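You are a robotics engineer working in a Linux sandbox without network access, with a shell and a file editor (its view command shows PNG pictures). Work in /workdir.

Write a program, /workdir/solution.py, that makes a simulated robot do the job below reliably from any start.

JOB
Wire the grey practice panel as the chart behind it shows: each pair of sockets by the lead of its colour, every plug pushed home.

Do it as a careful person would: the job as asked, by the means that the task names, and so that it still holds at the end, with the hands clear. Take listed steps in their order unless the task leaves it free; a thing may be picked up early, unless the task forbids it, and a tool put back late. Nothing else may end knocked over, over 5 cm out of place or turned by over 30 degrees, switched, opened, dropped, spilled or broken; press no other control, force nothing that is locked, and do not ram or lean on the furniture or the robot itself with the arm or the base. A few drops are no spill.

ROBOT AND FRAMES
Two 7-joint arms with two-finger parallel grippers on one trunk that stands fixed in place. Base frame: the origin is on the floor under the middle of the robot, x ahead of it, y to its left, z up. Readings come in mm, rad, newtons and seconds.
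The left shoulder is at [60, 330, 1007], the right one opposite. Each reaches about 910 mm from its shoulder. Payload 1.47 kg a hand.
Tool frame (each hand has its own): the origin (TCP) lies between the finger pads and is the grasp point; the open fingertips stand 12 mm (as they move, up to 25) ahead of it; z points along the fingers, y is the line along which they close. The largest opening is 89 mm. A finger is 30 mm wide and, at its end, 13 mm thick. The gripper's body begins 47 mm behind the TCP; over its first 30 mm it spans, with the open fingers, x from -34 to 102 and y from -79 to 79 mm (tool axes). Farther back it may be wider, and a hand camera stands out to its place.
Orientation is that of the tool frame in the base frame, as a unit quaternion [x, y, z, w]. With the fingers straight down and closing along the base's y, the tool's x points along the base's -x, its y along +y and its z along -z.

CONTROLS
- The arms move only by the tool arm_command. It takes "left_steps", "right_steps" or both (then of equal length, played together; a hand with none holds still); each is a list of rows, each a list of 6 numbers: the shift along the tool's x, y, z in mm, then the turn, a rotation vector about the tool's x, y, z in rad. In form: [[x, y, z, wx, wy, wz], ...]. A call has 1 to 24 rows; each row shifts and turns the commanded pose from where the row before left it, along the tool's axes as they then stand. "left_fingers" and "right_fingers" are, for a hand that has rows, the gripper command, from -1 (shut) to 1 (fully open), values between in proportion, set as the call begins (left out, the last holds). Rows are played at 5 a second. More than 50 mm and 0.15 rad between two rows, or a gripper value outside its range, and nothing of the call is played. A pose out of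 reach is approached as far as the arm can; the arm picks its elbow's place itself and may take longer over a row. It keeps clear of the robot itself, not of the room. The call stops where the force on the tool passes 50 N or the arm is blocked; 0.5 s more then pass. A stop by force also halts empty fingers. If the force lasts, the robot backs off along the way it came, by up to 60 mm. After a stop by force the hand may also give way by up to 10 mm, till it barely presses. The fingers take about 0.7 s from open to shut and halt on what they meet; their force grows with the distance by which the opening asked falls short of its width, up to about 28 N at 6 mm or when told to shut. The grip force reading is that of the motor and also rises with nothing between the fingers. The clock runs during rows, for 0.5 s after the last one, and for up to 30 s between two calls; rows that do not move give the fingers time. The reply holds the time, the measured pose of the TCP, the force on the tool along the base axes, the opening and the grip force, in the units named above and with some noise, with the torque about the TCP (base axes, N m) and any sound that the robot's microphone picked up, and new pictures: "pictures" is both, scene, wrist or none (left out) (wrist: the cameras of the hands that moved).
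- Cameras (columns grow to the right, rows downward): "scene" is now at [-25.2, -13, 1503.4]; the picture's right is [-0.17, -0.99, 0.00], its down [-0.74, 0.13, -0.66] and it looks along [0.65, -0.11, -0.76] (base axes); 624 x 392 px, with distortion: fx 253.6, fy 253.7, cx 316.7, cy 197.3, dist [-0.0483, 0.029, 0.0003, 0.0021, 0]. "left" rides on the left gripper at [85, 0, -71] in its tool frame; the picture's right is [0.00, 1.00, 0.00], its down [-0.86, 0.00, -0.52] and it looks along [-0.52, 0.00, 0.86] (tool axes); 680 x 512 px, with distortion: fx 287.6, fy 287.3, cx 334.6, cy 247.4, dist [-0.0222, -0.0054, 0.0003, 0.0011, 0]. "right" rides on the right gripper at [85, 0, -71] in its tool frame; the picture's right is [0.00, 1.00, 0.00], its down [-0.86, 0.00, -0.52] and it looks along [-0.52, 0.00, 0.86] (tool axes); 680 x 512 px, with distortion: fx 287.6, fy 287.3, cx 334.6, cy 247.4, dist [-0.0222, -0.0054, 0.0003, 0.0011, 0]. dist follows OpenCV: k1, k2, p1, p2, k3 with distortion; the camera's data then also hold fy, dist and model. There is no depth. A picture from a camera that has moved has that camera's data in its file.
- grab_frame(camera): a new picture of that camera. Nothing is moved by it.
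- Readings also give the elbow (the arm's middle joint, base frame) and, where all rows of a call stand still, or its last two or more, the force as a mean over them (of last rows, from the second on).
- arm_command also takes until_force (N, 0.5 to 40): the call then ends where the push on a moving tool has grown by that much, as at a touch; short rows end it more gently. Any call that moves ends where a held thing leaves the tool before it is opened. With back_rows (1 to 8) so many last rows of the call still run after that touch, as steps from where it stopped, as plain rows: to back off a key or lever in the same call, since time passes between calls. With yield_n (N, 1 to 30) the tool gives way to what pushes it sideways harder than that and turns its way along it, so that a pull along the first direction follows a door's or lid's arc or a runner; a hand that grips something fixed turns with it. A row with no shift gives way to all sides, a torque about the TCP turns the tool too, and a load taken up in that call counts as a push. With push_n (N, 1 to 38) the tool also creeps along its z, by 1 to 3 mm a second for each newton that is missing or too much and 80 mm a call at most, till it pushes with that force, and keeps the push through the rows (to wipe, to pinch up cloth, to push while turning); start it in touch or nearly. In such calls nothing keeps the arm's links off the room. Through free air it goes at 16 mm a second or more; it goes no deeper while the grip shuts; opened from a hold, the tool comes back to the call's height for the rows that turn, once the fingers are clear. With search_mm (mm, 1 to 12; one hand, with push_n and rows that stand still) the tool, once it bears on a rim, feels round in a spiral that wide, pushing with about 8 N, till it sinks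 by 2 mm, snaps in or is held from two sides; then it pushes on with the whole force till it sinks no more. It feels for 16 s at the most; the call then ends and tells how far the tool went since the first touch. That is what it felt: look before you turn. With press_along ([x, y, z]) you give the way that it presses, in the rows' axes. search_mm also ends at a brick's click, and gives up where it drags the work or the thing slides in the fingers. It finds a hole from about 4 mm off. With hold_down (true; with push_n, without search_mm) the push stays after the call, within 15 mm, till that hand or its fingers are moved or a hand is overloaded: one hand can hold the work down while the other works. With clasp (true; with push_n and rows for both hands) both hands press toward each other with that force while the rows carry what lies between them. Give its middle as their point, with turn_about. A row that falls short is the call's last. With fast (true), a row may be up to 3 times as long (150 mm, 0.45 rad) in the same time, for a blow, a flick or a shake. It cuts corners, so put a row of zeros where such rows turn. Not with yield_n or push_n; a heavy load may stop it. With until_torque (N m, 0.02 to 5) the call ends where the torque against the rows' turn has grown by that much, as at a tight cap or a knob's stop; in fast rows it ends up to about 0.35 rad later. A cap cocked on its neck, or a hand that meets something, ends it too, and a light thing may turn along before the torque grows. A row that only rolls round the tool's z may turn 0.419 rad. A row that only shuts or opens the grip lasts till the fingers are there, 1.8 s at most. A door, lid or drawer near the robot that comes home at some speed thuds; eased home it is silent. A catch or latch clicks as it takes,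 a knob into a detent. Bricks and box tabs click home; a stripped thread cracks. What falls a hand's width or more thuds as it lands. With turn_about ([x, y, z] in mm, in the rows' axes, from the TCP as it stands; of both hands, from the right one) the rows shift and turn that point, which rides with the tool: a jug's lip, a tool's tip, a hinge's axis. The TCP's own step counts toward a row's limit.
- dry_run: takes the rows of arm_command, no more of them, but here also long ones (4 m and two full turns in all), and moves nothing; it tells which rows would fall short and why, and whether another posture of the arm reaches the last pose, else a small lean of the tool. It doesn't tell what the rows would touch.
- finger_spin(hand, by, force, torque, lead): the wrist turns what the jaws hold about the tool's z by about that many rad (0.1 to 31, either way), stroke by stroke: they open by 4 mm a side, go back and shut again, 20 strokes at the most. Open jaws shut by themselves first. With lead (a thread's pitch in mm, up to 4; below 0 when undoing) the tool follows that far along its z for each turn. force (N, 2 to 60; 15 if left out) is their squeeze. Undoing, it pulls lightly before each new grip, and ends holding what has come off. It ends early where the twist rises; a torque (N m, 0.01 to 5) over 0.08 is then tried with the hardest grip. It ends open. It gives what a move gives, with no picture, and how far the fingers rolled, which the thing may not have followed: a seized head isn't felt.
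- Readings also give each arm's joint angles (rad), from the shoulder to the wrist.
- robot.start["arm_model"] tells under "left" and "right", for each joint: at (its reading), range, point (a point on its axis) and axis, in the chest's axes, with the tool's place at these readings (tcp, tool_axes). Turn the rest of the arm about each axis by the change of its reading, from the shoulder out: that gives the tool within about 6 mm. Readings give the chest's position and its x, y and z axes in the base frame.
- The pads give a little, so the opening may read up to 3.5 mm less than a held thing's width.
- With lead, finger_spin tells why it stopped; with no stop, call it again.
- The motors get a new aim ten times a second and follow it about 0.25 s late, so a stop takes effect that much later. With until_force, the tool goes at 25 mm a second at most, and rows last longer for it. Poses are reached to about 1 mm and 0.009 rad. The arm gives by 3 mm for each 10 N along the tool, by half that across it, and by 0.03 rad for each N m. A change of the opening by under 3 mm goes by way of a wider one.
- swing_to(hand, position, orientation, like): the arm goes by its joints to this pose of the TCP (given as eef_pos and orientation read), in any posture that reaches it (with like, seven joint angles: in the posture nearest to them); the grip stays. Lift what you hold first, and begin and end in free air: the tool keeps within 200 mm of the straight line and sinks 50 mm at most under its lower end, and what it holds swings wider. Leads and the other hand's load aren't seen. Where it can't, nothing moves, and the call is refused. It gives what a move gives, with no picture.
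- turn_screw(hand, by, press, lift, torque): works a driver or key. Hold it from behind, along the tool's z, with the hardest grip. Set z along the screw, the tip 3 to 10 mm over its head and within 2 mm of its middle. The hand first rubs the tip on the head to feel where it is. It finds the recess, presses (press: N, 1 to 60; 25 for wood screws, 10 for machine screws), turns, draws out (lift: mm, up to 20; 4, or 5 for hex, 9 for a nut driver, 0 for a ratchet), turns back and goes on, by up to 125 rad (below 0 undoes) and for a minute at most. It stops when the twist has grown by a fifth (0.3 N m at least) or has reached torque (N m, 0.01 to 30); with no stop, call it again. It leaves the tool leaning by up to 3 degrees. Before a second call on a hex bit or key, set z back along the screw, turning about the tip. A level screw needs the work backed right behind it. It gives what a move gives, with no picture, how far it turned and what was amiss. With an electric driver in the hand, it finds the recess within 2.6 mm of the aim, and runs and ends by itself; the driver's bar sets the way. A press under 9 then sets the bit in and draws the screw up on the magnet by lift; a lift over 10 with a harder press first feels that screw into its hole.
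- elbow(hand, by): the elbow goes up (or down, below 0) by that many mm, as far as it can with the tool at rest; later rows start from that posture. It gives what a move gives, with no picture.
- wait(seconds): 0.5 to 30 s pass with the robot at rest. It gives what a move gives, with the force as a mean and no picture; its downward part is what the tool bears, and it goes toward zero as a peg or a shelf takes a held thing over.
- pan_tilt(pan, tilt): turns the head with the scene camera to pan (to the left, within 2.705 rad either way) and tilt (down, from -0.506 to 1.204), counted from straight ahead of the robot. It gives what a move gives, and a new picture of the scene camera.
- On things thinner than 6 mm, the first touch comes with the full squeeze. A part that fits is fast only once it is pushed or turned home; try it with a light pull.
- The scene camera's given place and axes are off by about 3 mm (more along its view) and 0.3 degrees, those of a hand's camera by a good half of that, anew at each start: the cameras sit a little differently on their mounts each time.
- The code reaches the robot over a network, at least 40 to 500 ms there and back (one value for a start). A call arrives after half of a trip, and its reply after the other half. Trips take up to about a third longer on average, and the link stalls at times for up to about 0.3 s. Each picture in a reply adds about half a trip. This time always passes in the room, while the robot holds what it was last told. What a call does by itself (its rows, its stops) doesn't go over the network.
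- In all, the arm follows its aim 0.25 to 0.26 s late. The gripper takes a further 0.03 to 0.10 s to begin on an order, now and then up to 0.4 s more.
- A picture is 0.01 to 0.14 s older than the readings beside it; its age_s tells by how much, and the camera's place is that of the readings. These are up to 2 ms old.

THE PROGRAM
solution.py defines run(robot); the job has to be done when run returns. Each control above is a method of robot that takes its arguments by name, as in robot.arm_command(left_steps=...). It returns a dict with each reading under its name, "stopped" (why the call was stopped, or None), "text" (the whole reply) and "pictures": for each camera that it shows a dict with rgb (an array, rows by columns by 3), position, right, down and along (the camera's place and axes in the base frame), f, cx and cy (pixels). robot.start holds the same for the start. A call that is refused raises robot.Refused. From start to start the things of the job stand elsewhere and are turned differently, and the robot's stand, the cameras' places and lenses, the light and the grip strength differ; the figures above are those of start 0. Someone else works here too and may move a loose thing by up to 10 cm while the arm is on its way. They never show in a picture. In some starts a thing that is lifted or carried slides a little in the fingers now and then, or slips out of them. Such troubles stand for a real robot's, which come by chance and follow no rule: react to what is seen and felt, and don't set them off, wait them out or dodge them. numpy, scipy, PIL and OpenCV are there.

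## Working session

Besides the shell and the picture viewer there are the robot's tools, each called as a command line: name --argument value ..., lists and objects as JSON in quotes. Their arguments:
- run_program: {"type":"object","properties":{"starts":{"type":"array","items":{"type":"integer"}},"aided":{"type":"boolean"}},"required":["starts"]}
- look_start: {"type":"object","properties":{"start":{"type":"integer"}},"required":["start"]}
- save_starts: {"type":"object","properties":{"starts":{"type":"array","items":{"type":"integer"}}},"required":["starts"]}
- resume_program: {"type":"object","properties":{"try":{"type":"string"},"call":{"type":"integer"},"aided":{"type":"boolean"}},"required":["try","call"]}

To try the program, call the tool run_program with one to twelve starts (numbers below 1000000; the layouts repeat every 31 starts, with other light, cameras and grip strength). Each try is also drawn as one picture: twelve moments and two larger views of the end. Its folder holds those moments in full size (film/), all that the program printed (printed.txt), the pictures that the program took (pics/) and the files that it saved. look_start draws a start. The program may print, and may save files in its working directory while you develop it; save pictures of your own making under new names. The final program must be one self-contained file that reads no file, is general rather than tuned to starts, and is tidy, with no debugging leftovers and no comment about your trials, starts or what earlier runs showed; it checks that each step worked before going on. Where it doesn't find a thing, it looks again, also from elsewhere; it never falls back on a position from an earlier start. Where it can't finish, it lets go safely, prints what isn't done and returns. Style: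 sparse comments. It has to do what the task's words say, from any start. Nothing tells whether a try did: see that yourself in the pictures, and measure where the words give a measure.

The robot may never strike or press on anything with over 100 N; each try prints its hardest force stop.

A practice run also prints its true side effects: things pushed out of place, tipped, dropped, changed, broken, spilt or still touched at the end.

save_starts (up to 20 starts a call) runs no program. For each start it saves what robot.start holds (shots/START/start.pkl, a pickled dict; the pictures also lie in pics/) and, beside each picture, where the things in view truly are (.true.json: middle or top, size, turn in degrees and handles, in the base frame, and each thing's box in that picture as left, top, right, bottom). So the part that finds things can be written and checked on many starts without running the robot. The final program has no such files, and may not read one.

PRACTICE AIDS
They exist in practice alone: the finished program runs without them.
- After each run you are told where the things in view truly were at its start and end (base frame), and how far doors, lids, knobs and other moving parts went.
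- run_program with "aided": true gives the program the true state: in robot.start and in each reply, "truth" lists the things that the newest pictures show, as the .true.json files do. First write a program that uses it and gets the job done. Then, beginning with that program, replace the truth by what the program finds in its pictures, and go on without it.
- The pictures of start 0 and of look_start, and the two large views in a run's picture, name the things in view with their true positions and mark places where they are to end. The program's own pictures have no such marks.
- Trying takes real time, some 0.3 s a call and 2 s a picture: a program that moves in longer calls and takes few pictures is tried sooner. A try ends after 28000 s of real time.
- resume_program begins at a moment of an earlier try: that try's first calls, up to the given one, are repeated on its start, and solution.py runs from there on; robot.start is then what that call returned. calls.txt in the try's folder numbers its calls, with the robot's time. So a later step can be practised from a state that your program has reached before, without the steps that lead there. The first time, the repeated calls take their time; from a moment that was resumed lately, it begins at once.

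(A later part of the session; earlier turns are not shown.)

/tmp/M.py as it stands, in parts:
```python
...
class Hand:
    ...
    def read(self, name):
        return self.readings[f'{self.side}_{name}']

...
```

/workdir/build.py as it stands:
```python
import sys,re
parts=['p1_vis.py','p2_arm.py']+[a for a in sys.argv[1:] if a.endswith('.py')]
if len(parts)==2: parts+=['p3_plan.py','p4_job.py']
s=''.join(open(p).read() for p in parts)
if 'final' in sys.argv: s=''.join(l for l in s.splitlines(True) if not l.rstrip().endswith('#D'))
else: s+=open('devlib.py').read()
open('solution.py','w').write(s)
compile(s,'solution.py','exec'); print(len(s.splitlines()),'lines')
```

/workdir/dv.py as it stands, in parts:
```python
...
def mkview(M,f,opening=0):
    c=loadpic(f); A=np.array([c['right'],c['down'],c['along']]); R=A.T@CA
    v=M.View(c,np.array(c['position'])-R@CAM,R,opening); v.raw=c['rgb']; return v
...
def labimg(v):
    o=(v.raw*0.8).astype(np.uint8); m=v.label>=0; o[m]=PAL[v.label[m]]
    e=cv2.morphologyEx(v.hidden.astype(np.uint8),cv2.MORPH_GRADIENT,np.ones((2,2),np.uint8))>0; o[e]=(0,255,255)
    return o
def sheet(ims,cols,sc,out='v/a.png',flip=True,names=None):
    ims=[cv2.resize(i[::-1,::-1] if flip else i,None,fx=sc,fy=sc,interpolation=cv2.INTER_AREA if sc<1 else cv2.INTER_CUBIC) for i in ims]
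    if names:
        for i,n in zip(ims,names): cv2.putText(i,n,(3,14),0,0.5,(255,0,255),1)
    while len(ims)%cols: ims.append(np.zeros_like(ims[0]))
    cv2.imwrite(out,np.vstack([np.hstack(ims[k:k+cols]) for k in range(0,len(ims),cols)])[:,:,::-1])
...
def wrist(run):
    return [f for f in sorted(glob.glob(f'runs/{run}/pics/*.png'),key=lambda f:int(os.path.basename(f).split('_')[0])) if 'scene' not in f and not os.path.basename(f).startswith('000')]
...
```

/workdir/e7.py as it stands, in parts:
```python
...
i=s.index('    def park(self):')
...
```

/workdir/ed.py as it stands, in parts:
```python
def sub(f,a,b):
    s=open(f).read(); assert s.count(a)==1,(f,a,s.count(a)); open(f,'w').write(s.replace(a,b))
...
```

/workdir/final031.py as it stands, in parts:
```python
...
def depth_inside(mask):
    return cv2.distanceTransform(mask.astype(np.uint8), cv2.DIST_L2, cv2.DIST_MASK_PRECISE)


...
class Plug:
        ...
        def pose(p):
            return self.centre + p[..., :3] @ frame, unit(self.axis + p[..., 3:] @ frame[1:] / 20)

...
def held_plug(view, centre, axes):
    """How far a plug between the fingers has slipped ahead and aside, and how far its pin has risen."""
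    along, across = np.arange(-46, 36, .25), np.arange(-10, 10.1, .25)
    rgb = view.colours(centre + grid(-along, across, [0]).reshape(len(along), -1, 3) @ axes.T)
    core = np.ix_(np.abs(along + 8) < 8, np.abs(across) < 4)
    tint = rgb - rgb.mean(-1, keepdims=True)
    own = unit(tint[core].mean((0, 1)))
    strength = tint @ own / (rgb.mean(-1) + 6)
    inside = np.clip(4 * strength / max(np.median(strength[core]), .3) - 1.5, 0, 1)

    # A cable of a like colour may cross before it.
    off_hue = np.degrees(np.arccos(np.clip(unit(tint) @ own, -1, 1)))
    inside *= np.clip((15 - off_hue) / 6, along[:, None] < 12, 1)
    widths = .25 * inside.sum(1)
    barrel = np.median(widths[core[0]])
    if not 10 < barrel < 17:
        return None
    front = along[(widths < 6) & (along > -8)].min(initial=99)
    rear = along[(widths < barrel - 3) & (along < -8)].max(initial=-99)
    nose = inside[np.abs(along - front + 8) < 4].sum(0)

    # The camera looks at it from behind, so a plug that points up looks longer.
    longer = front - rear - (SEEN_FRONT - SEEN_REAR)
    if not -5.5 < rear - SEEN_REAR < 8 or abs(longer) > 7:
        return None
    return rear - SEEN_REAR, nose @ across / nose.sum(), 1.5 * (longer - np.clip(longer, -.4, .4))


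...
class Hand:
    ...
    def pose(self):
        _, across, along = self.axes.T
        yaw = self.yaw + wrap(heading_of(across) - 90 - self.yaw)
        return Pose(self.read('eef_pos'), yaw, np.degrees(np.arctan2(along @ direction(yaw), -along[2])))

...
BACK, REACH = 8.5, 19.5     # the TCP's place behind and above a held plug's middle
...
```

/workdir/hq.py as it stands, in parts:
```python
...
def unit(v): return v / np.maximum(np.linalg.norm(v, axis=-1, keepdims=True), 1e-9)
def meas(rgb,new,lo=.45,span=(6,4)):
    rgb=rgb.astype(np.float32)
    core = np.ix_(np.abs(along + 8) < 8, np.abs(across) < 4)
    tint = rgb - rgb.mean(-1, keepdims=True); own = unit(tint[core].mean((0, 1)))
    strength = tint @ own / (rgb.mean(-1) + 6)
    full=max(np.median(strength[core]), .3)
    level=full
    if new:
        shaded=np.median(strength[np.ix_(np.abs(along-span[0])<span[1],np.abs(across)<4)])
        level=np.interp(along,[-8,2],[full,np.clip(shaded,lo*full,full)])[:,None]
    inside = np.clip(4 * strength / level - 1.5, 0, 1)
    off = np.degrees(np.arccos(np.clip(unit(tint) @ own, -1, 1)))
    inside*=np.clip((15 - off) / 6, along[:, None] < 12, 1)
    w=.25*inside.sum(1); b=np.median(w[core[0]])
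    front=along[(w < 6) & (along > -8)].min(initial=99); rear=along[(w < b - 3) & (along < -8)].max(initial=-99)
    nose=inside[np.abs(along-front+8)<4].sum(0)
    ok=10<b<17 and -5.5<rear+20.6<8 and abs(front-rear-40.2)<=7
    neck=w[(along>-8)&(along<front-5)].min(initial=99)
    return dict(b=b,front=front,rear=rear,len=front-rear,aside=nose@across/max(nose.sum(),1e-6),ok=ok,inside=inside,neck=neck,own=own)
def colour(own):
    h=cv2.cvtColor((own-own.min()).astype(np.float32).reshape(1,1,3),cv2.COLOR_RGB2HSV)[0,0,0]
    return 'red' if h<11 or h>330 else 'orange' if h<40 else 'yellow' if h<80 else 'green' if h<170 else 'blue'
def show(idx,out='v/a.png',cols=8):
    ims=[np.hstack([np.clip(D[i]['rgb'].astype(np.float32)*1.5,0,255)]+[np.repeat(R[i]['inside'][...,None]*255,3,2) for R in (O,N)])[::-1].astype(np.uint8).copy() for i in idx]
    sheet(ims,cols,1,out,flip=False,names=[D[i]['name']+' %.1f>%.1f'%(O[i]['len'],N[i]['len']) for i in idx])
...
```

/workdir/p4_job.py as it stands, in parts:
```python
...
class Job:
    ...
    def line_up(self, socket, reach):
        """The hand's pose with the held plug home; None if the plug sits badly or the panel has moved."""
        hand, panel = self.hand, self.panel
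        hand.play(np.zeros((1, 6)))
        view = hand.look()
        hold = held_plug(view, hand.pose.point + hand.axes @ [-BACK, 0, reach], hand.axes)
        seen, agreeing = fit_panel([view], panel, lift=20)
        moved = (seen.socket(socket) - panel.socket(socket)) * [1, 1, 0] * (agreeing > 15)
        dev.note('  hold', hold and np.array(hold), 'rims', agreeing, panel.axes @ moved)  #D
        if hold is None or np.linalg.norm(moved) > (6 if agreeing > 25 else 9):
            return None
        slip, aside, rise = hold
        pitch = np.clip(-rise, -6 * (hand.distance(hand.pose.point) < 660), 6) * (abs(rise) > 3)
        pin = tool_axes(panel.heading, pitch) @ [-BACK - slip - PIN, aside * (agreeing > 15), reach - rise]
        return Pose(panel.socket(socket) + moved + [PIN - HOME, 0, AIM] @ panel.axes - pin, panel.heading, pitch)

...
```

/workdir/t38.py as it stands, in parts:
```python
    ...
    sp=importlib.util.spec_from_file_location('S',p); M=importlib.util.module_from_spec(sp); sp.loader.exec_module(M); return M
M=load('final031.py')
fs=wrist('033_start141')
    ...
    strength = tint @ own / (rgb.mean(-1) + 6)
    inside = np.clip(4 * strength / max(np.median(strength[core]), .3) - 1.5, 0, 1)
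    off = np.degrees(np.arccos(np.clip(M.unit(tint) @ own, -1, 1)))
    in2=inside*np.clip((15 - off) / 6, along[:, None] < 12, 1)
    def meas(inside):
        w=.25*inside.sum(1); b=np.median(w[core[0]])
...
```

View /workdir/v/a.png

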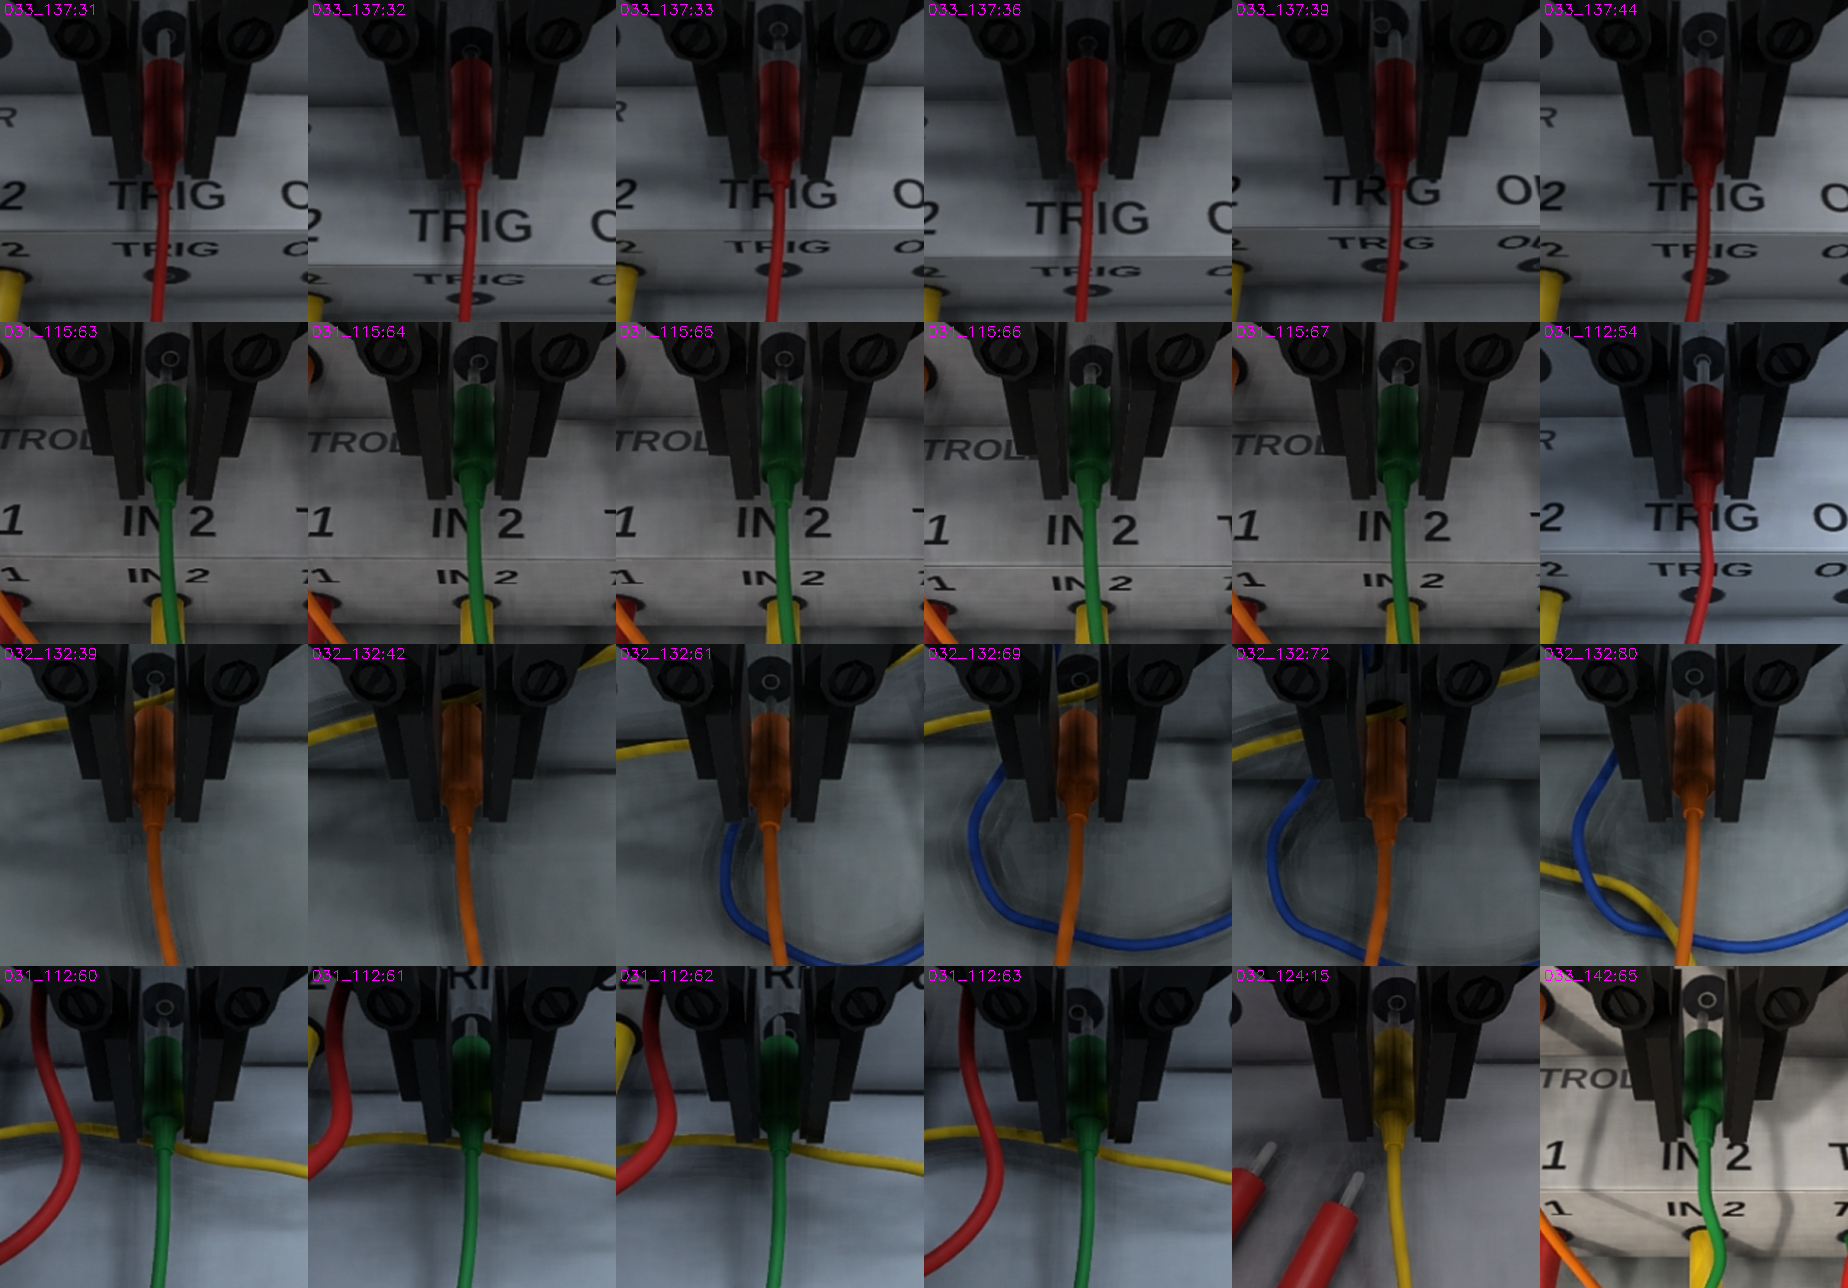

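```bash
cd /workdir && python3 - <<'EOF'
import re
s=open('hq.py').read()
s=s.replace("def meas(rgb,new,lo=.45,span=(6,4)):","def meas(rgb,new,lo=.45,span=(6,4),cool=45):")
s=s.replace("inside*=np.clip((15 - off) / 6,","inside*=np.clip(((15 if own[0]>0 or not new else cool) - off) / 6,")
open('hq.py','w').write(s)
EOF
python3 hq.py; cat > t40.py <<'EOF'
from hq import *
col=np.array([colour(o['own']) for o in O])
print({c:(round(min(o['own'][0] for o,k in zip(O,col) if k==c),2),round(max(o['own'][0] for o,k in zip(O,col) if k==c),2)) for c in set(col)})
for lo in (.4,.5,.6):
  for cool in (15,30,45,90):
    R=[meas(d['rgb'],1,lo,cool=cool) for d,k in zip(D,col) if k in('green','blue')]; nm=[d['name'] for d,k in zip(D,col) if k in('green','blue')]
    L=np.array([r['len'] for r in R]); a=np.array(['_141' in n for n in nm])
    print(lo,cool,'141',np.quantile(L[a],[0,.1,.5,.9,1]).round(1),'rest',np.quantile(L[~a],[0,.02,.1,.5,.9,.98]).round(1))
L=np.array([n['len'] for n in N]); idx=list(np.argsort(L)[:16])+list(np.argsort(-L)[:16]); show(idx,'v/b.png')
EOF
python3 t40.py
```

```text
red old 174 ok 169 len q10/50/90 [39.5 40.2 42.2] aside [-0.97  0.18  1.03] neck [ 6.2  9.8 11.1]
red new 174 ok 169 len q10/50/90 [39.5 40.5 42.5] aside [-0.94  0.19  1.04] neck [10.6 11.4 11.8]
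orange old 313 ok 313 len q10/50/90 [39.2 40.5 42.2] aside [-0.55  0.01  0.95] neck [ 9.3 11.7 12.4]
orange new 313 ok 313 len q10/50/90 [39.5 40.8 42.2] aside [-0.56  0.03  0.98] neck [11.9 12.3 12.6]
yellow old 158 ok 158 len q10/50/90 [39.2 40.2 41.1] aside [-1.17  0.21  1.52] neck [10.9 11.5 12.1]
yellow new 158 ok 158 len q10/50/90 [39.5 40.2 41.2] aside [-1.06  0.21  1.5 ] neck [11.4 12.  12.6]
green old 186 ok 154 len q10/50/90 [39.5 40.2 41.2] aside [-0.92  0.25  1.22] neck [6.3 6.7 9.9]
green new 186 ok 186 len q10/50/90 [39.8 40.5 41.5] aside [-0.68  0.36  1.14] neck [ 9.9 10.2 10.5]
blue old 145 ok 144 len q10/50/90 [39.5 40.2 41.2] aside [-1.48  0.22  1.34] neck [ 6.6 10.4 11.2]
blue new 145 ok 144 len q10/50/90 [39.5 40.2 41.2] aside [-1.42  0.23  1.37] neck [10.7 11.3 11.8]
6 ['028_58:57', '026_106:31', '026_106:32', '026_106:33', '026_106:34', '026_106:35']
{np.str_('red'): (np.float32(0.82), np.float32(0.82)), np.str_('green'): (np.float32(-0.57), np.float32(-0.4)), np.str_('blue'): (np.float32(-0.59), np.float32(-0.53)), np.str_('yellow'): (np.float32(0.56), np.float32(0.6)), np.str_('orange'): (np.float32(0.66), np.float32(0.79))}
0.4 15 141 [35.8 39.2 40.  41.6 44.2] rest [33.2 38.7 39.5 40.5 41.2 43.6]
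0.4 30 141 [37.  40.  40.8 42.2 44.5] rest [37.2 39.2 39.8 40.5 41.2 43.6]
0.4 45 141 [37.2 40.  40.8 42.2 44.5] rest [37.2 39.2 39.8 40.5 41.2 43.6]
0.4 90 141 [37.2 40.  40.8 42.2 44.5] rest [37.2 39.2 39.8 40.5 41.2 43.6]
0.5 15 141 [35.8 39.2 40.  41.6 44.2] rest [33.2 38.7 39.5 40.5 41.2 43.6]
0.5 30 141 [37.  40.  40.8 42.2 44.5] rest [37.2 39.2 39.8 40.5 41.2 43.6]
0.5 45 141 [37.2 40.  40.8 42.2 44.5] rest [37.2 39.2 39.8 40.5 41.2 43.6]
0.5 90 141 [37.2 40.  40.8 42.2 44.5] rest [37.2 39.2 39.8 40.5 41.2 43.6]
0.6 15 141 [35.8 39.2 40.  41.6 44.2] rest [33.2 38.7 39.5 40.5 41.2 43.6]
0.6 30 141 [37.  40.  40.8 42.1 44.5] rest [37.2 39.2 39.8 40.5 41.2 43.6]
0.6 45 141 [37.  40.  40.8 42.1 44.5] rest [37.2 39.2 39.8 40.5 41.2 43.6]
0.6 90 141 [37.  40.  40.8 42.1 44.5] rest [37.2 39.2 39.8 40.5 41.2 43.6]
```

View /workdir/v/b.png

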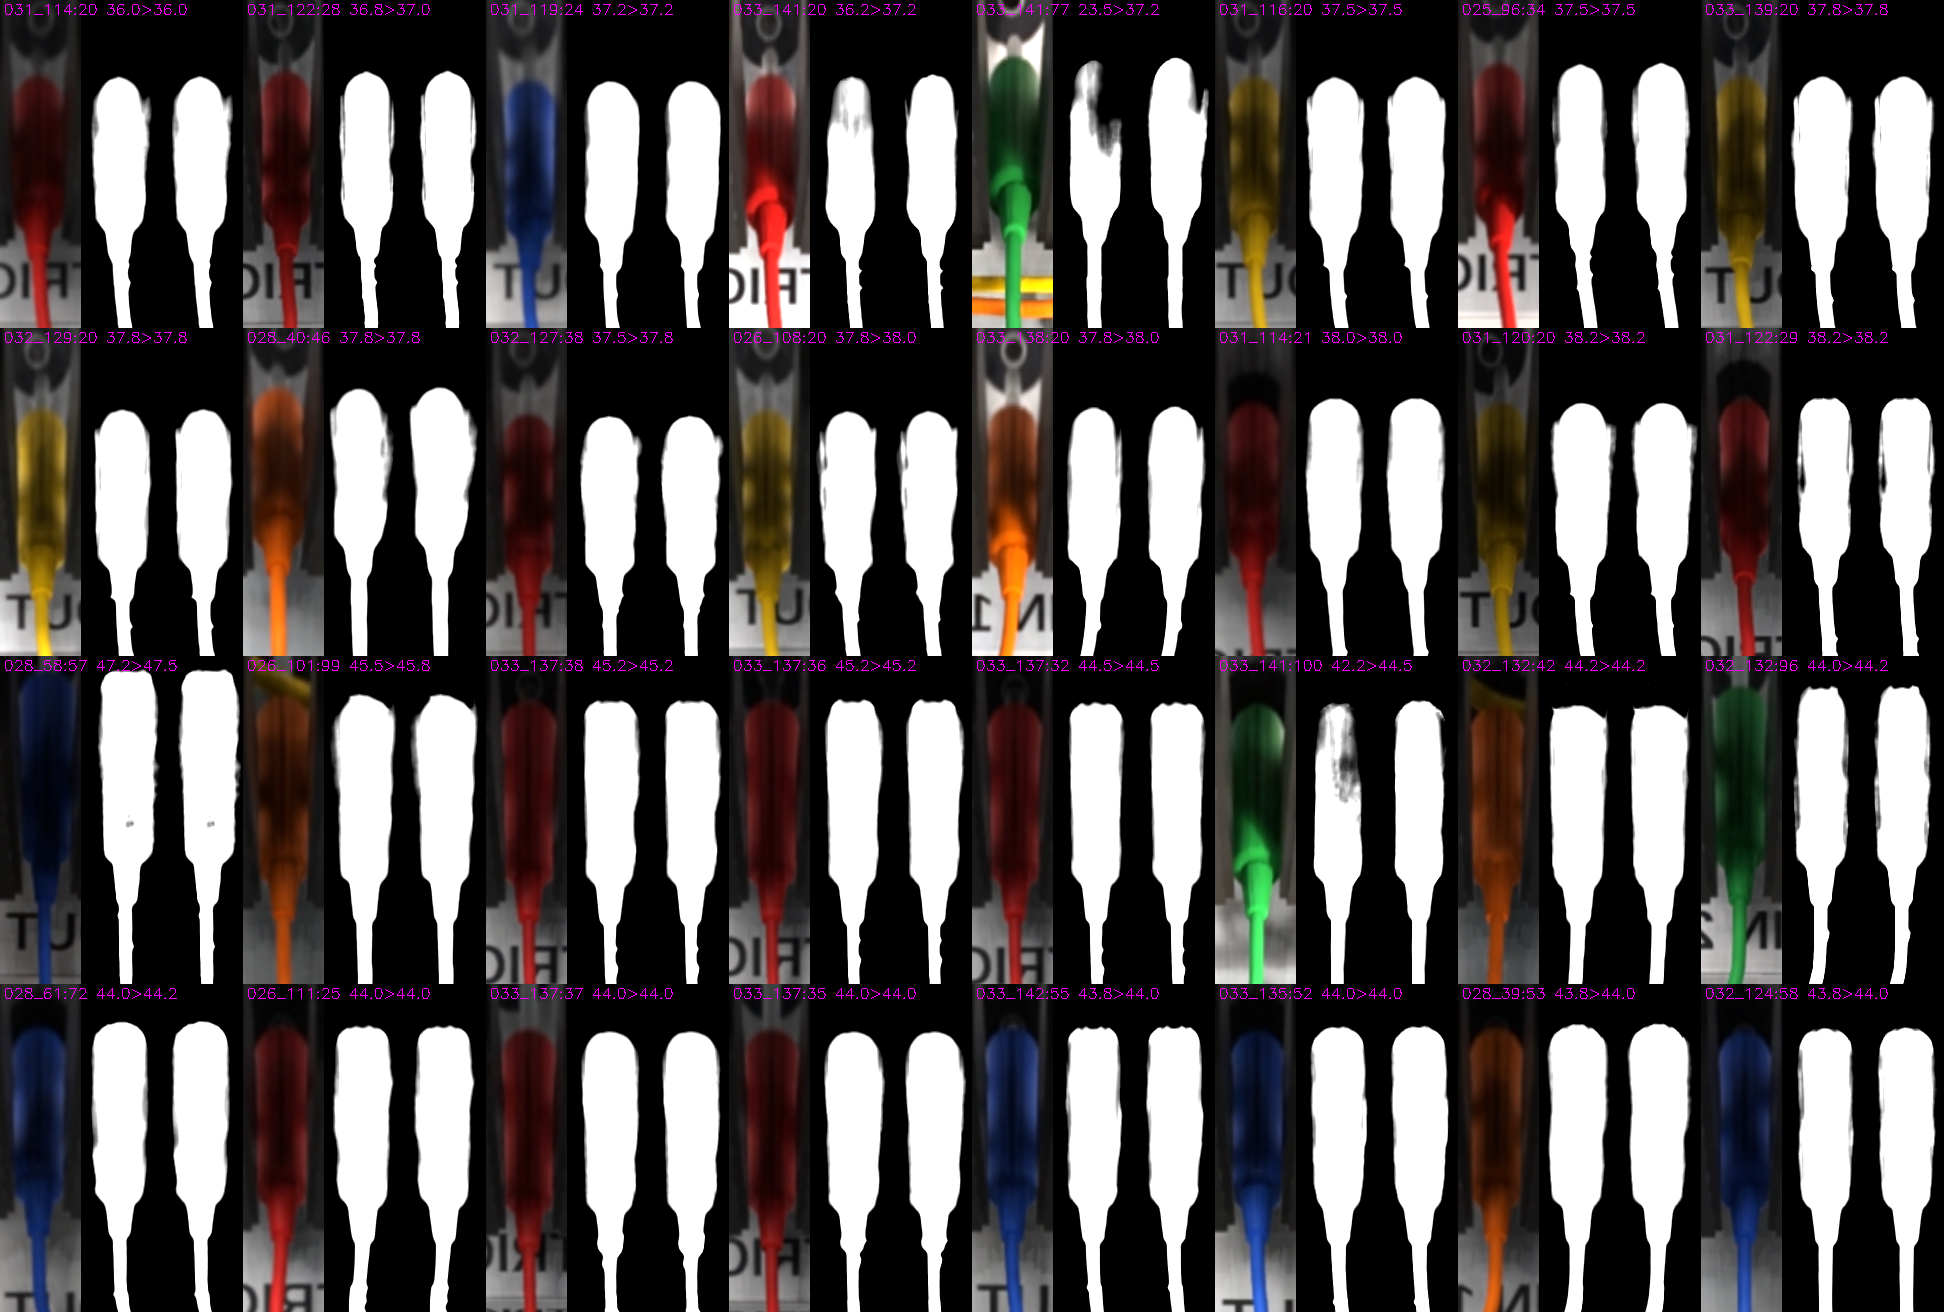

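```bash
cd /workdir && mkdir -p old031 && cp p?_*.py old031/ && python3 - <<'EOF'
from ed import *
sub('p1_vis.py',"""    inside = np.clip(4 * strength / max(np.median(strength[core]), .3) - 1.5, 0, 1)

    # A cable of a like colour may cross before it.
""","""
    # Its front half lies in the fingers' shade and looks paler.
    full = max(np.median(strength[core]), .3)
    shaded = np.median(strength[np.ix_(np.abs(along - 6) < 4, np.abs(across) < 4)])
    level = np.interp(along, [-8, 2], [full, np.clip(shaded, full / 2, full)])
    inside = np.clip(4 * strength / level[:, None] - 1.5, 0, 1)

    # A cable of a like colour may cross before it; only the warm colours are near each other.
""")
sub('p1_vis.py',"inside *= np.clip((15 - off_hue) / 6,","inside *= np.clip(((15 if own[0] > 0 else 45) - off_hue) / 6,")
sub('p4_job.py',"""        hold = held_plug(view, hand.pose.point + hand.axes @ [-BACK, 0, reach], hand.axes)
        seen,""","""        hold = held_plug(view, hand.pose.point + hand.axes @ [-BACK, 0, reach], hand.axes)

        # The light may mislead, so every third try at a socket goes by feel.
        if self.missed.count(socket) % 3 == 2:
            hold = 0., 0., 0.
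        seen,""")
EOF
python3 build.py final && cp solution.py final034.py && diff final031.py final034.py; sed -i "s/final031.py/final034.py/" t38.py && python3 t38.py | cut -c1-110 | sed 's/np.float64//g'
cat > t41.py <<'EOF'
from dv import *
import importlib.util
sp=importlib.util.spec_from_file_location('S','final034.py'); M=importlib.util.module_from_spec(sp); sp.loader.exec_module(M)
for d in sorted(glob.glob('runs/03[123]_*')):
    fs=wrist(d[5:]); H=0; clip=[]
    for f in fs[-3:]:
        v=mkview(M,f); h,s,val=cv2.split(cv2.cvtColor(v.rgb.astype(np.float32),cv2.COLOR_RGB2HSV)); h=np.where(h>330,h-360,h)
        m=(M.depth_inside(v.label>=0)>2)&~v.hidden; m[:,:120]=m[:,-120:]=False
        H=H+np.histogram(h[m],np.arange(-10,71,2))[0]; clip.append((v.raw.max(2)>=250).mean())
    print(d[5:],'clip %.3f'%np.mean(clip),''.join(' .:-=+*#%@'[min(int(np.log2(1+x/4)),9)] for x in H))
print(' '*23,''.join('|' if x in(10,40) else ' ' for x in np.arange(-10,70,2)))
EOF
python3 t41.py
```

```text
1635 lines
485d484
<     inside = np.clip(4 * strength / max(np.median(strength[core]), .3) - 1.5, 0, 1)
487c486,492
<     # A cable of a like colour may cross before it.
---
>     # Its front half lies in the fingers' shade and looks paler.
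>     full = max(np.median(strength[core]), .3)
>     shaded = np.median(strength[np.ix_(np.abs(along - 6) < 4, np.abs(across) < 4)])
>     level = np.interp(along, [-8, 2], [full, np.clip(shaded, full / 2, full)])
>     inside = np.clip(4 * strength / level[:, None] - 1.5, 0, 1)
> 
>     # A cable of a like colour may cross before it; only the warm colours are near each other.
489c494
<     inside *= np.clip((15 - off_hue) / 6, along[:, None] < 12, 1)
---
>     inside *= np.clip(((15 if own[0] > 0 else 45) - off_hue) / 6, along[:, None] < 12, 1)
1496a1502,1505
> 
>         # The light may mislead, so every third try at a socket goes by feel.
>         if self.missed.count(socket) % 3 == 2:
>             hold = 0., 0., 0.
1 005_right.png 2 007_right.png 3 010_right.png 4 013_right.png 5 015_right.png 6 021_left.png 7 023_left.png 
left [ 2.12 -0.06 -0.6  -0.14  0.09 -0.29] 0.09085679079640485 [576.56405777 100.81437507 740.        ] -5.166
15 ((0.6000000000000014), (0.5883321058694381), (0.2249999999999957)) plain (np.
20 ((-0.3999999999999986), (0.08769869287513861), (-3.8250000000000046)) plain (
26 ((1.3500000000000014), (0.7114369499298396), (0.5999999999999956)) plain (np.
57 ((0.3500000000000014), (0.19940938830444424), (0.0)) plain ((12.6),
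62 ((0.10000000000000142), (-0.11458877089312917), (0.0)) plain ((11.3
67 ((-0.3999999999999986), (0.4277035061479699), (0.0)) plain ((12.0),
72 ((0.3500000000000014), (0.08841981900255678), (0.5999999999999956)) plain (np
77 ((3.6000000000000014), (-0.09021503327745703), (-3.8250000000000046)) plain (
88 ((1.3500000000000014), (0.2991378491477546), (-1.5750000000000044)) plain (np
96 ((0.6000000000000014), (0.2227102835009364), (1.7249999999999959)) plain (np.
100 ((0.10000000000000142), (0.2025862573397667), (5.849999999999996)) plain (np
105 ((0.8500000000000014), (0.520963041688716), (-1.9500000000000044)) plain (np
110 ((0.10000000000000142), (0.43925522138515966), (0.2249999999999957)) plain (
115 ((-0.14999999999999858), (0.6630415613655237), (0.2249999999999957)) plain (
120 ((-0.14999999999999858), (0.5223091916491749), (0.0)) plain ((11.1
293 ((0.6000000000000014), (0.4473962582048025), (0.2249999999999957)) plain (np
031_start112 clip 0.000     +%+=---:-==*%#---+=-:+*@#:        . 
031_start113 clip 0.000     -%=-::::-=-*%#=-=**=-+*@%:.:...   ..
031_start114 clip 0.000     .%=:::::-+#%#==-+#+-=*@@=.          
031_start115 clip 0.000     .%-::::::==#%+=-+#+--+#@#:.. . .....
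031_start116 clip 0.000     .%=-::::-=+%%=--+#+--*%@*.          
031_start117 clip 0.000      %*-:-:::==#%#==+##-=+*@%:..        
031_start118 clip 0.000      %+-:::::-=#%*--+#*--*#@#.          
031_start119 clip 0.000      %=-----====#%#==+*=:-*%@%-         
031_start120 clip 0.000     =%=-::-::-+%#=-=*#+--*@@=           
031_start121 clip 0.000     :%-:::::-==%%+==+*+=+*@@*.. .... .. 
031_start122 clip 0.000     .%=--::::==*%#=-=++-=+*@%: .        
031_start123 clip 0.000     -%=-=---==*###*+**+==*#@%:          
032_start124 clip 0.000     :%---::-:-=*%#+=+#*=-=*@@-:....  .  
032_start125 clip 0.000     +%=------+#%#+==*#===*@%#+ . .   . .
032_start126 clip 0.003      %===-::::=*%#+-=*#==+*@@=..        
032_start127 clip 0.000      %+-------=#%#+-=*#=-=*@%=.   .     
032_start128 clip 0.000     :%=---:::-=#%*--=**=::*@%=          
032_start129 clip 0.003      #*-::-:-==+#%*+++#--=*%%#*-:       
032_start130 clip 0.005     .%===----+=*%#+-+**===*@%=          
032_start131 clip 0.000     =%-::::::=+%#+--+*-=-=@@#=          
032_start132 clip 0.000     -%-:-:::-==*%#::-**=:+#@%           
032_start133 clip 0.000     .%=--=---==*%%+=+##-=++@@=          
033_start134 clip 0.000     .%===-=--=+#%#=-=#*--+#@%...        
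033_start135 clip 0.000      #*-:::::==+#%*==**=-=*%@*   ..  ...
033_start136 clip 0.000     .#--:::::==+#%*-=+*=-=*%@#:.        
033_start137 clip 0.000     -%::::::-==%%+=-+#+==+#@*::.. ..    
033_start138 clip 0.001      %*:::... :+#%*=*#*--*+%%#-..       
033_start139 clip 0.000     :%-:::::-==#%*=-+*+--+#@%:..        
033_start140 clip 0.000     :%=:--::-=+%#+--=#+--*%@#.. .. ... .
033_start141 clip 0.102      %#:::.::=--+++**#*==*#%**++++++++- 
033_start142 clip 0.000      %+:..:::=-=#%#=+#*==**@%-.         
                                  |              |              
```

```bash
cd /workdir && cat > t42.py <<'EOF'
from dv import *
import importlib.util
sp=importlib.util.spec_from_file_location('S','final034.py'); M=importlib.util.module_from_spec(sp); sp.loader.exec_module(M)
fs=wrist('033_start141'); ims=[]
for n in (11,12,13,68,69,70):
    v=mkview(M,fs[n-1]); ims+=[v.raw[40:440,40:640].copy()]
for n in (11,12,13,68,69,70):
    v=mkview(M,fs[n-1]); ims+=[labimg(v)[40:440,40:640].copy()]
sheet(ims[:3]+ims[6:9]+ims[3:6]+ims[9:],3,1)
EOF
python3 t42.py
```

```text
(no output)
```

View /workdir/v/a.png

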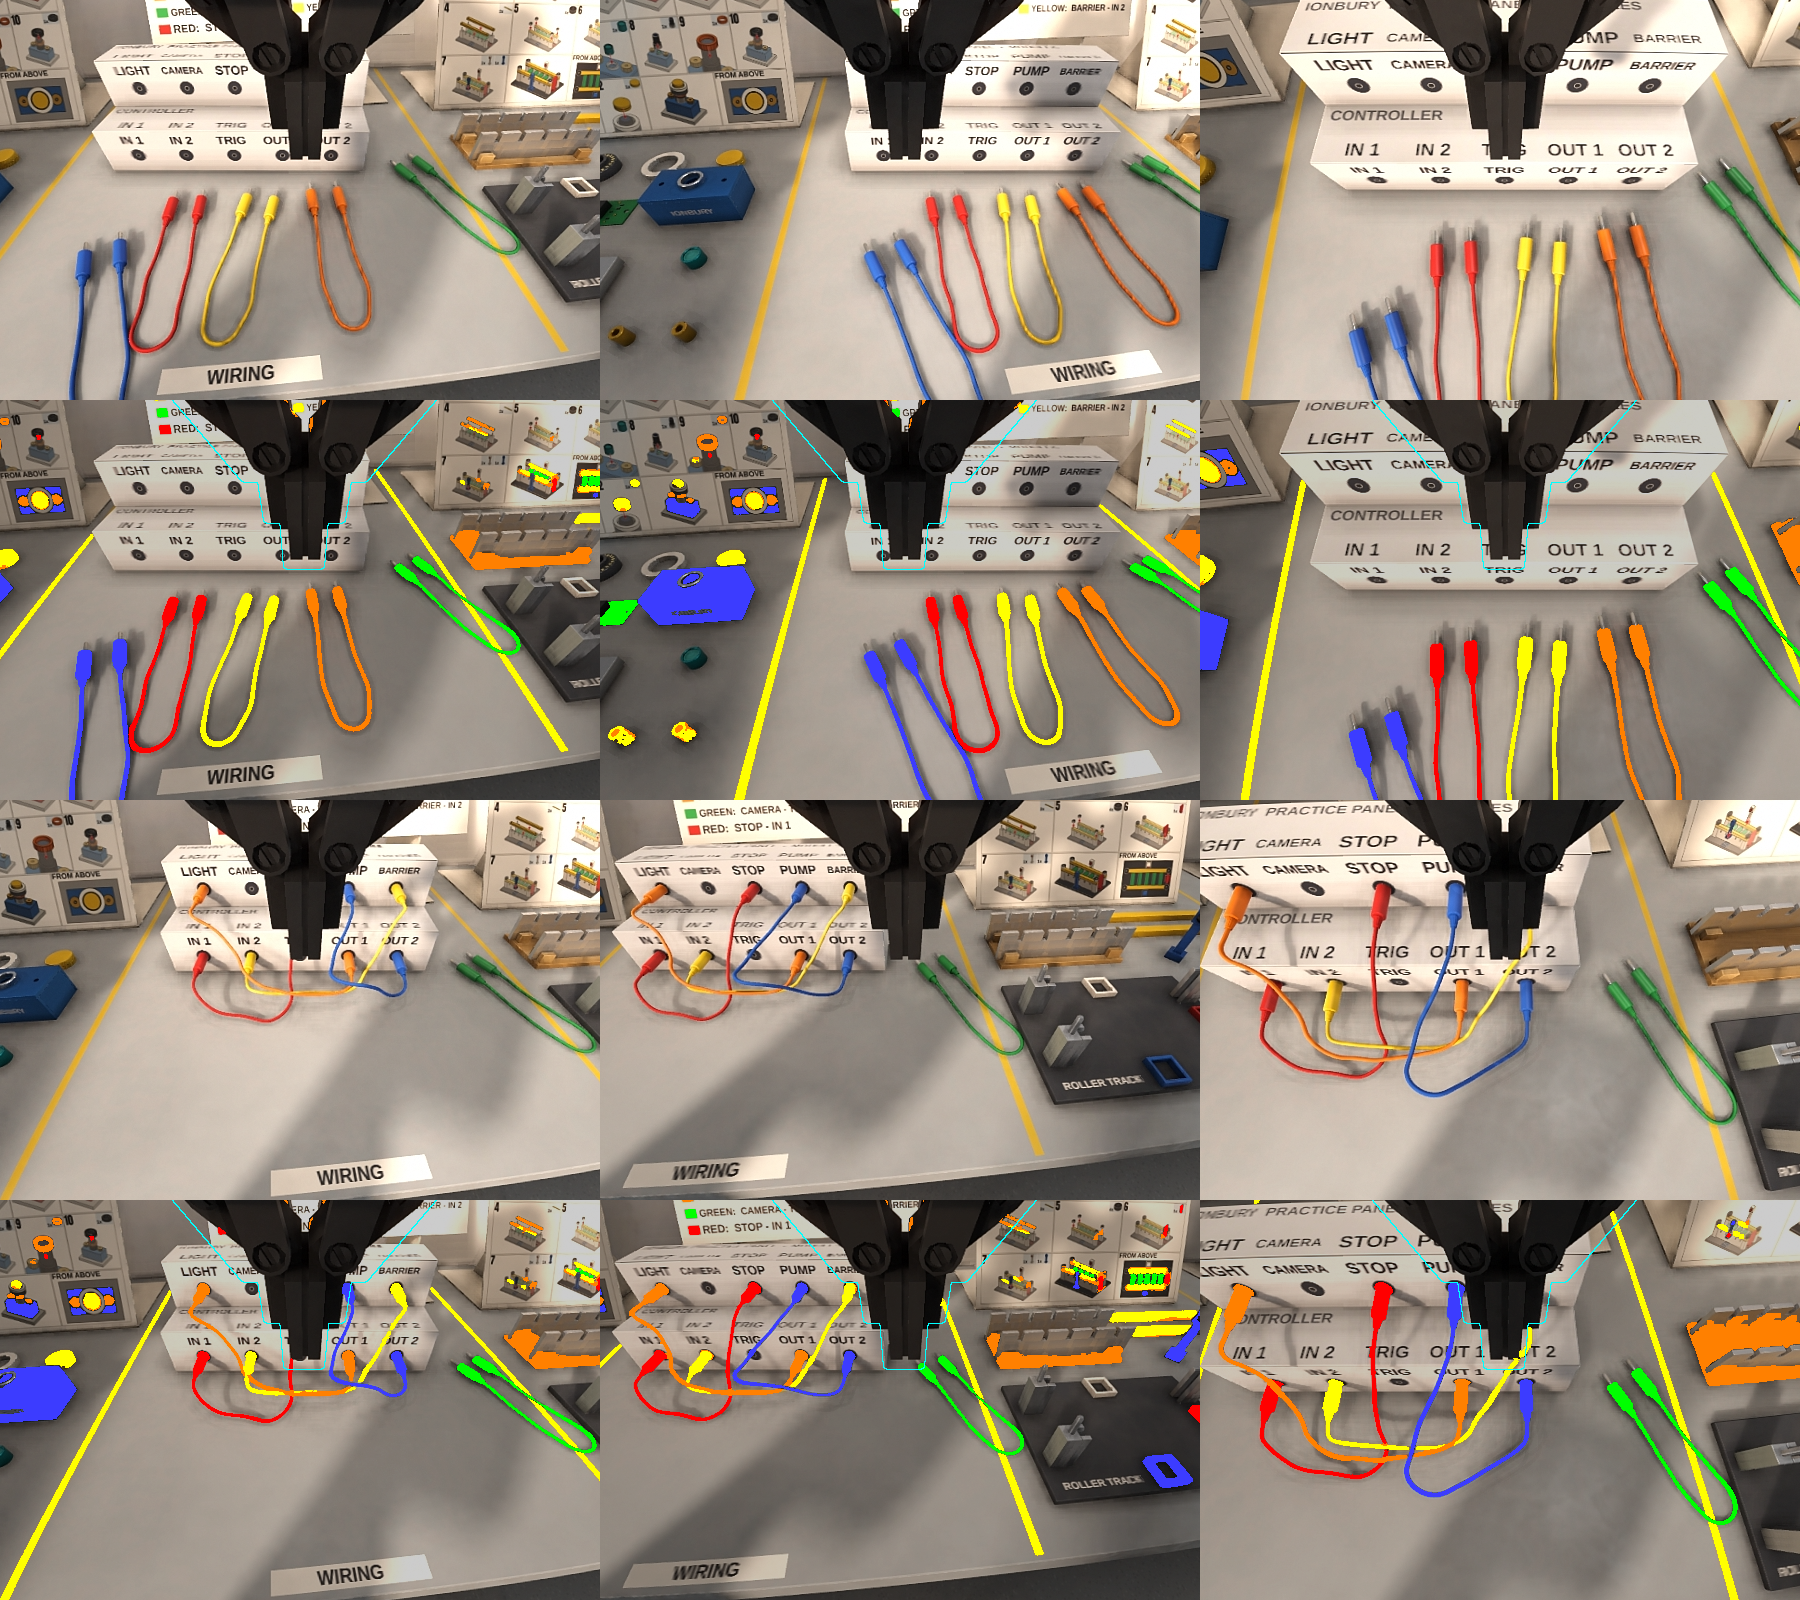

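save_starts --starts '[200,201,202,203,204,205,206,207,208,209,210,211,212,213,214,215,216,217,218,219]'

```text
shots/200: start.pkl, pics/000_scene.true.json, pics/000_right.true.json, pics/000_left.true.json
shots/201: start.pkl, pics/000_scene.true.json, pics/000_right.true.json, pics/000_left.true.json
shots/202: start.pkl, pics/000_scene.true.json, pics/000_right.true.json, pics/000_left.true.json
shots/203: start.pkl, pics/000_scene.true.json, pics/000_right.true.json, pics/000_left.true.json
shots/204: start.pkl, pics/000_scene.true.json, pics/000_right.true.json, pics/000_left.true.json
shots/205: start.pkl, pics/000_scene.true.json, pics/000_right.true.json, pics/000_left.true.json
shots/206: start.pkl, pics/000_scene.true.json, pics/000_right.true.json, pics/000_left.true.json
shots/207: start.pkl, pics/000_scene.true.json, pics/000_right.true.json, pics/000_left.true.json
shots/208: start.pkl, pics/000_scene.true.json, pics/000_right.true.json, pics/000_left.true.json
shots/209: start.pkl, pics/000_scene.true.json, pics/000_right.true.json, pics/000_left.true.json
shots/210: start.pkl, pics/000_scene.true.json, pics/000_right.true.json, pics/000_left.true.json
shots/211: start.pkl, pics/000_scene.true.json, pics/000_right.true.json, pics/000_left.true.json
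shots/212: start.pkl, pics/000_scene.true.json, pics/000_right.true.json, pics/000_left.true.json
shots/213: start.pkl, pics/000_scene.true.json, pics/000_right.true.json, pics/000_left.true.json
shots/214: start.pkl, pics/000_scene.true.json, pics/000_right.true.json, pics/000_left.true.json
shots/215: start.pkl, pics/000_scene.true.json, pics/000_right.true.json, pics/000_left.true.json
shots/216: start.pkl, pics/000_scene.true.json, pics/000_right.true.json, pics/000_left.true.json
shots/217: start.pkl, pics/000_scene.true.json, pics/000_right.true.json, pics/000_left.true.json
shots/218: start.pkl, pics/000_scene.true.json, pics/000_right.true.json, pics/000_left.true.json
shots/219: start.pkl, pics/000_scene.true.json, pics/000_right.true.json, pics/000_left.true.json
```

save_starts --starts '[220,221,222,223,224,225,226,227,228,229,230,231,232,233,234,235,236,237,238,239]'

```text
shots/220: start.pkl, pics/000_scene.true.json, pics/000_right.true.json, pics/000_left.true.json
shots/221: start.pkl, pics/000_scene.true.json, pics/000_right.true.json, pics/000_left.true.json
shots/222: start.pkl, pics/000_scene.true.json, pics/000_right.true.json, pics/000_left.true.json
shots/223: start.pkl, pics/000_scene.true.json, pics/000_right.true.json, pics/000_left.true.json
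shots/224: start.pkl, pics/000_scene.true.json, pics/000_right.true.json, pics/000_left.true.json
shots/225: start.pkl, pics/000_scene.true.json, pics/000_right.true.json, pics/000_left.true.json
shots/226: start.pkl, pics/000_scene.true.json, pics/000_right.true.json, pics/000_left.true.json
shots/227: start.pkl, pics/000_scene.true.json, pics/000_right.true.json, pics/000_left.true.json
shots/228: start.pkl, pics/000_scene.true.json, pics/000_right.true.json, pics/000_left.true.json
shots/229: start.pkl, pics/000_scene.true.json, pics/000_right.true.json, pics/000_left.true.json
shots/230: start.pkl, pics/000_scene.true.json, pics/000_right.true.json, pics/000_left.true.json
shots/231: start.pkl, pics/000_scene.true.json, pics/000_right.true.json, pics/000_left.true.json
shots/232: start.pkl, pics/000_scene.true.json, pics/000_right.true.json, pics/000_left.true.json
shots/233: start.pkl, pics/000_scene.true.json, pics/000_right.true.json, pics/000_left.true.json
shots/234: start.pkl, pics/000_scene.true.json, pics/000_right.true.json, pics/000_left.true.json
shots/235: start.pkl, pics/000_scene.true.json, pics/000_right.true.json, pics/000_left.true.json
shots/236: start.pkl, pics/000_scene.true.json, pics/000_right.true.json, pics/000_left.true.json
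shots/237: start.pkl, pics/000_scene.true.json, pics/000_right.true.json, pics/000_left.true.json
shots/238: start.pkl, pics/000_scene.true.json, pics/000_right.true.json, pics/000_left.true.json
shots/239: start.pkl, pics/000_scene.true.json, pics/000_right.true.json, pics/000_left.true.json
```

save_starts --starts '[240,241,242,243,244,245,246,247,248,249,250,251,252,253,254,255,256,257,258,259]'

```text
shots/240: start.pkl, pics/000_scene.true.json, pics/000_right.true.json, pics/000_left.true.json
shots/241: start.pkl, pics/000_scene.true.json, pics/000_right.true.json, pics/000_left.true.json
shots/242: start.pkl, pics/000_scene.true.json, pics/000_right.true.json, pics/000_left.true.json
shots/243: start.pkl, pics/000_scene.true.json, pics/000_right.true.json, pics/000_left.true.json
shots/244: start.pkl, pics/000_scene.true.json, pics/000_right.true.json, pics/000_left.true.json
shots/245: start.pkl, pics/000_scene.true.json, pics/000_right.true.json, pics/000_left.true.json
shots/246: start.pkl, pics/000_scene.true.json, pics/000_right.true.json, pics/000_left.true.json
shots/247: start.pkl, pics/000_scene.true.json, pics/000_right.true.json, pics/000_left.true.json
shots/248: start.pkl, pics/000_scene.true.json, pics/000_right.true.json, pics/000_left.true.json
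shots/249: start.pkl, pics/000_scene.true.json, pics/000_right.true.json, pics/000_left.true.json
shots/250: start.pkl, pics/000_scene.true.json, pics/000_right.true.json, pics/000_left.true.json
shots/251: start.pkl, pics/000_scene.true.json, pics/000_right.true.json, pics/000_left.true.json
shots/252: start.pkl, pics/000_scene.true.json, pics/000_right.true.json, pics/000_left.true.json
shots/253: start.pkl, pics/000_scene.true.json, pics/000_right.true.json, pics/000_left.true.json
shots/254: start.pkl, pics/000_scene.true.json, pics/000_right.true.json, pics/000_left.true.json
shots/255: start.pkl, pics/000_scene.true.json, pics/000_right.true.json, pics/000_left.true.json
shots/256: start.pkl, pics/000_scene.true.json, pics/000_right.true.json, pics/000_left.true.json
shots/257: start.pkl, pics/000_scene.true.json, pics/000_right.true.json, pics/000_left.true.json
shots/258: start.pkl, pics/000_scene.true.json, pics/000_right.true.json, pics/000_left.true.json
shots/259: start.pkl, pics/000_scene.true.json, pics/000_right.true.json, pics/000_left.true.json
```

```bash
cd /workdir && df -h . | tail -1 && ls shots/200 shots/200/pics && python3 - <<'EOF'
import glob,cv2,numpy as np
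rows=[]
for d in [f'shots/{s}' for s in range(200,260)]+['runs/033_start141']:
    ims=[cv2.imread(f)[:,:,::-1] for f in sorted(glob.glob(d+'/pics/*.png')) if '000_' in f or 'shots' in d]
    sc=[i for i in ims if i.shape[0]==392][0]; w=[i[:330] for i in ims if i.shape[0]==512]
    a=np.concatenate([i.reshape(-1,3) for i in w]).astype(float)
    lit=a[(a.min(1)>25)&(a.max(1)<245)]; cast=np.median(lit/lit[:,1:2],0)
    rows.append((d[-3:],(sc[:220].max(2)>=250).mean(),(a.max(1)>=250).mean(),min(np.median(i) for i in w),cast[0]/cast[2]))
for key,name in((lambda r:-r[1]-r[2],'clipped'),(lambda r:r[3],'dark'),(lambda r:-r[4],'warm'),(lambda r:r[4],'cold')):
    print(name,[(r[0],*np.round(r[1:],3).tolist()) for r in sorted(rows,key=key)[:6]])
EOF
```

```text
/dev/vda        252G  5.6G   76G   7% /
shots/200:
pics
start.pkl

shots/200/pics:
000_left.json
000_left.png
000_left.true.json
000_right.json
000_right.png
000_right.true.json
000_scene.json
000_scene.png
000_scene.true.json
clipped [('234', 0.107, 0.0, 78.0, 1.06), ('203', 0.106, 0.0, 98.0, 1.054), ('141', 0.075, 0.029, 117.0, 1.119), ('204', 0.068, 0.001, 80.0, 1.085), ('249', 0.034, 0.003, 126.0, 1.005), ('255', 0.036, 0.0, 99.0, 1.11)]
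dark [('227', 0.0, 0.0, 55.0, 1.056), ('230', 0.0, 0.0, 62.0, 1.043), ('225', 0.0, 0.0, 73.0, 0.99), ('248', 0.001, 0.0, 73.0, 1.0), ('206', 0.0, 0.0, 75.0, 0.971), ('202', 0.0, 0.0, 76.0, 1.15)]
warm [('223', 0.0, 0.0, 82.0, 1.155), ('210', 0.0, 0.0, 97.0, 1.152), ('202', 0.0, 0.0, 76.0, 1.15), ('141', 0.075, 0.029, 117.0, 1.119), ('229', 0.013, 0.002, 113.0, 1.117), ('216', 0.008, 0.0, 77.0, 1.115)]
cold [('246', 0.0, 0.0, 95.0, 0.893), ('253', 0.0, 0.0, 89.0, 0.902), ('213', 0.001, 0.001, 109.0, 0.913), ('219', 0.001, 0.001, 111.0, 0.936), ('215', 0.007, 0.0, 115.0, 0.955), ('243', 0.0, 0.0, 78.0, 0.958)]
```

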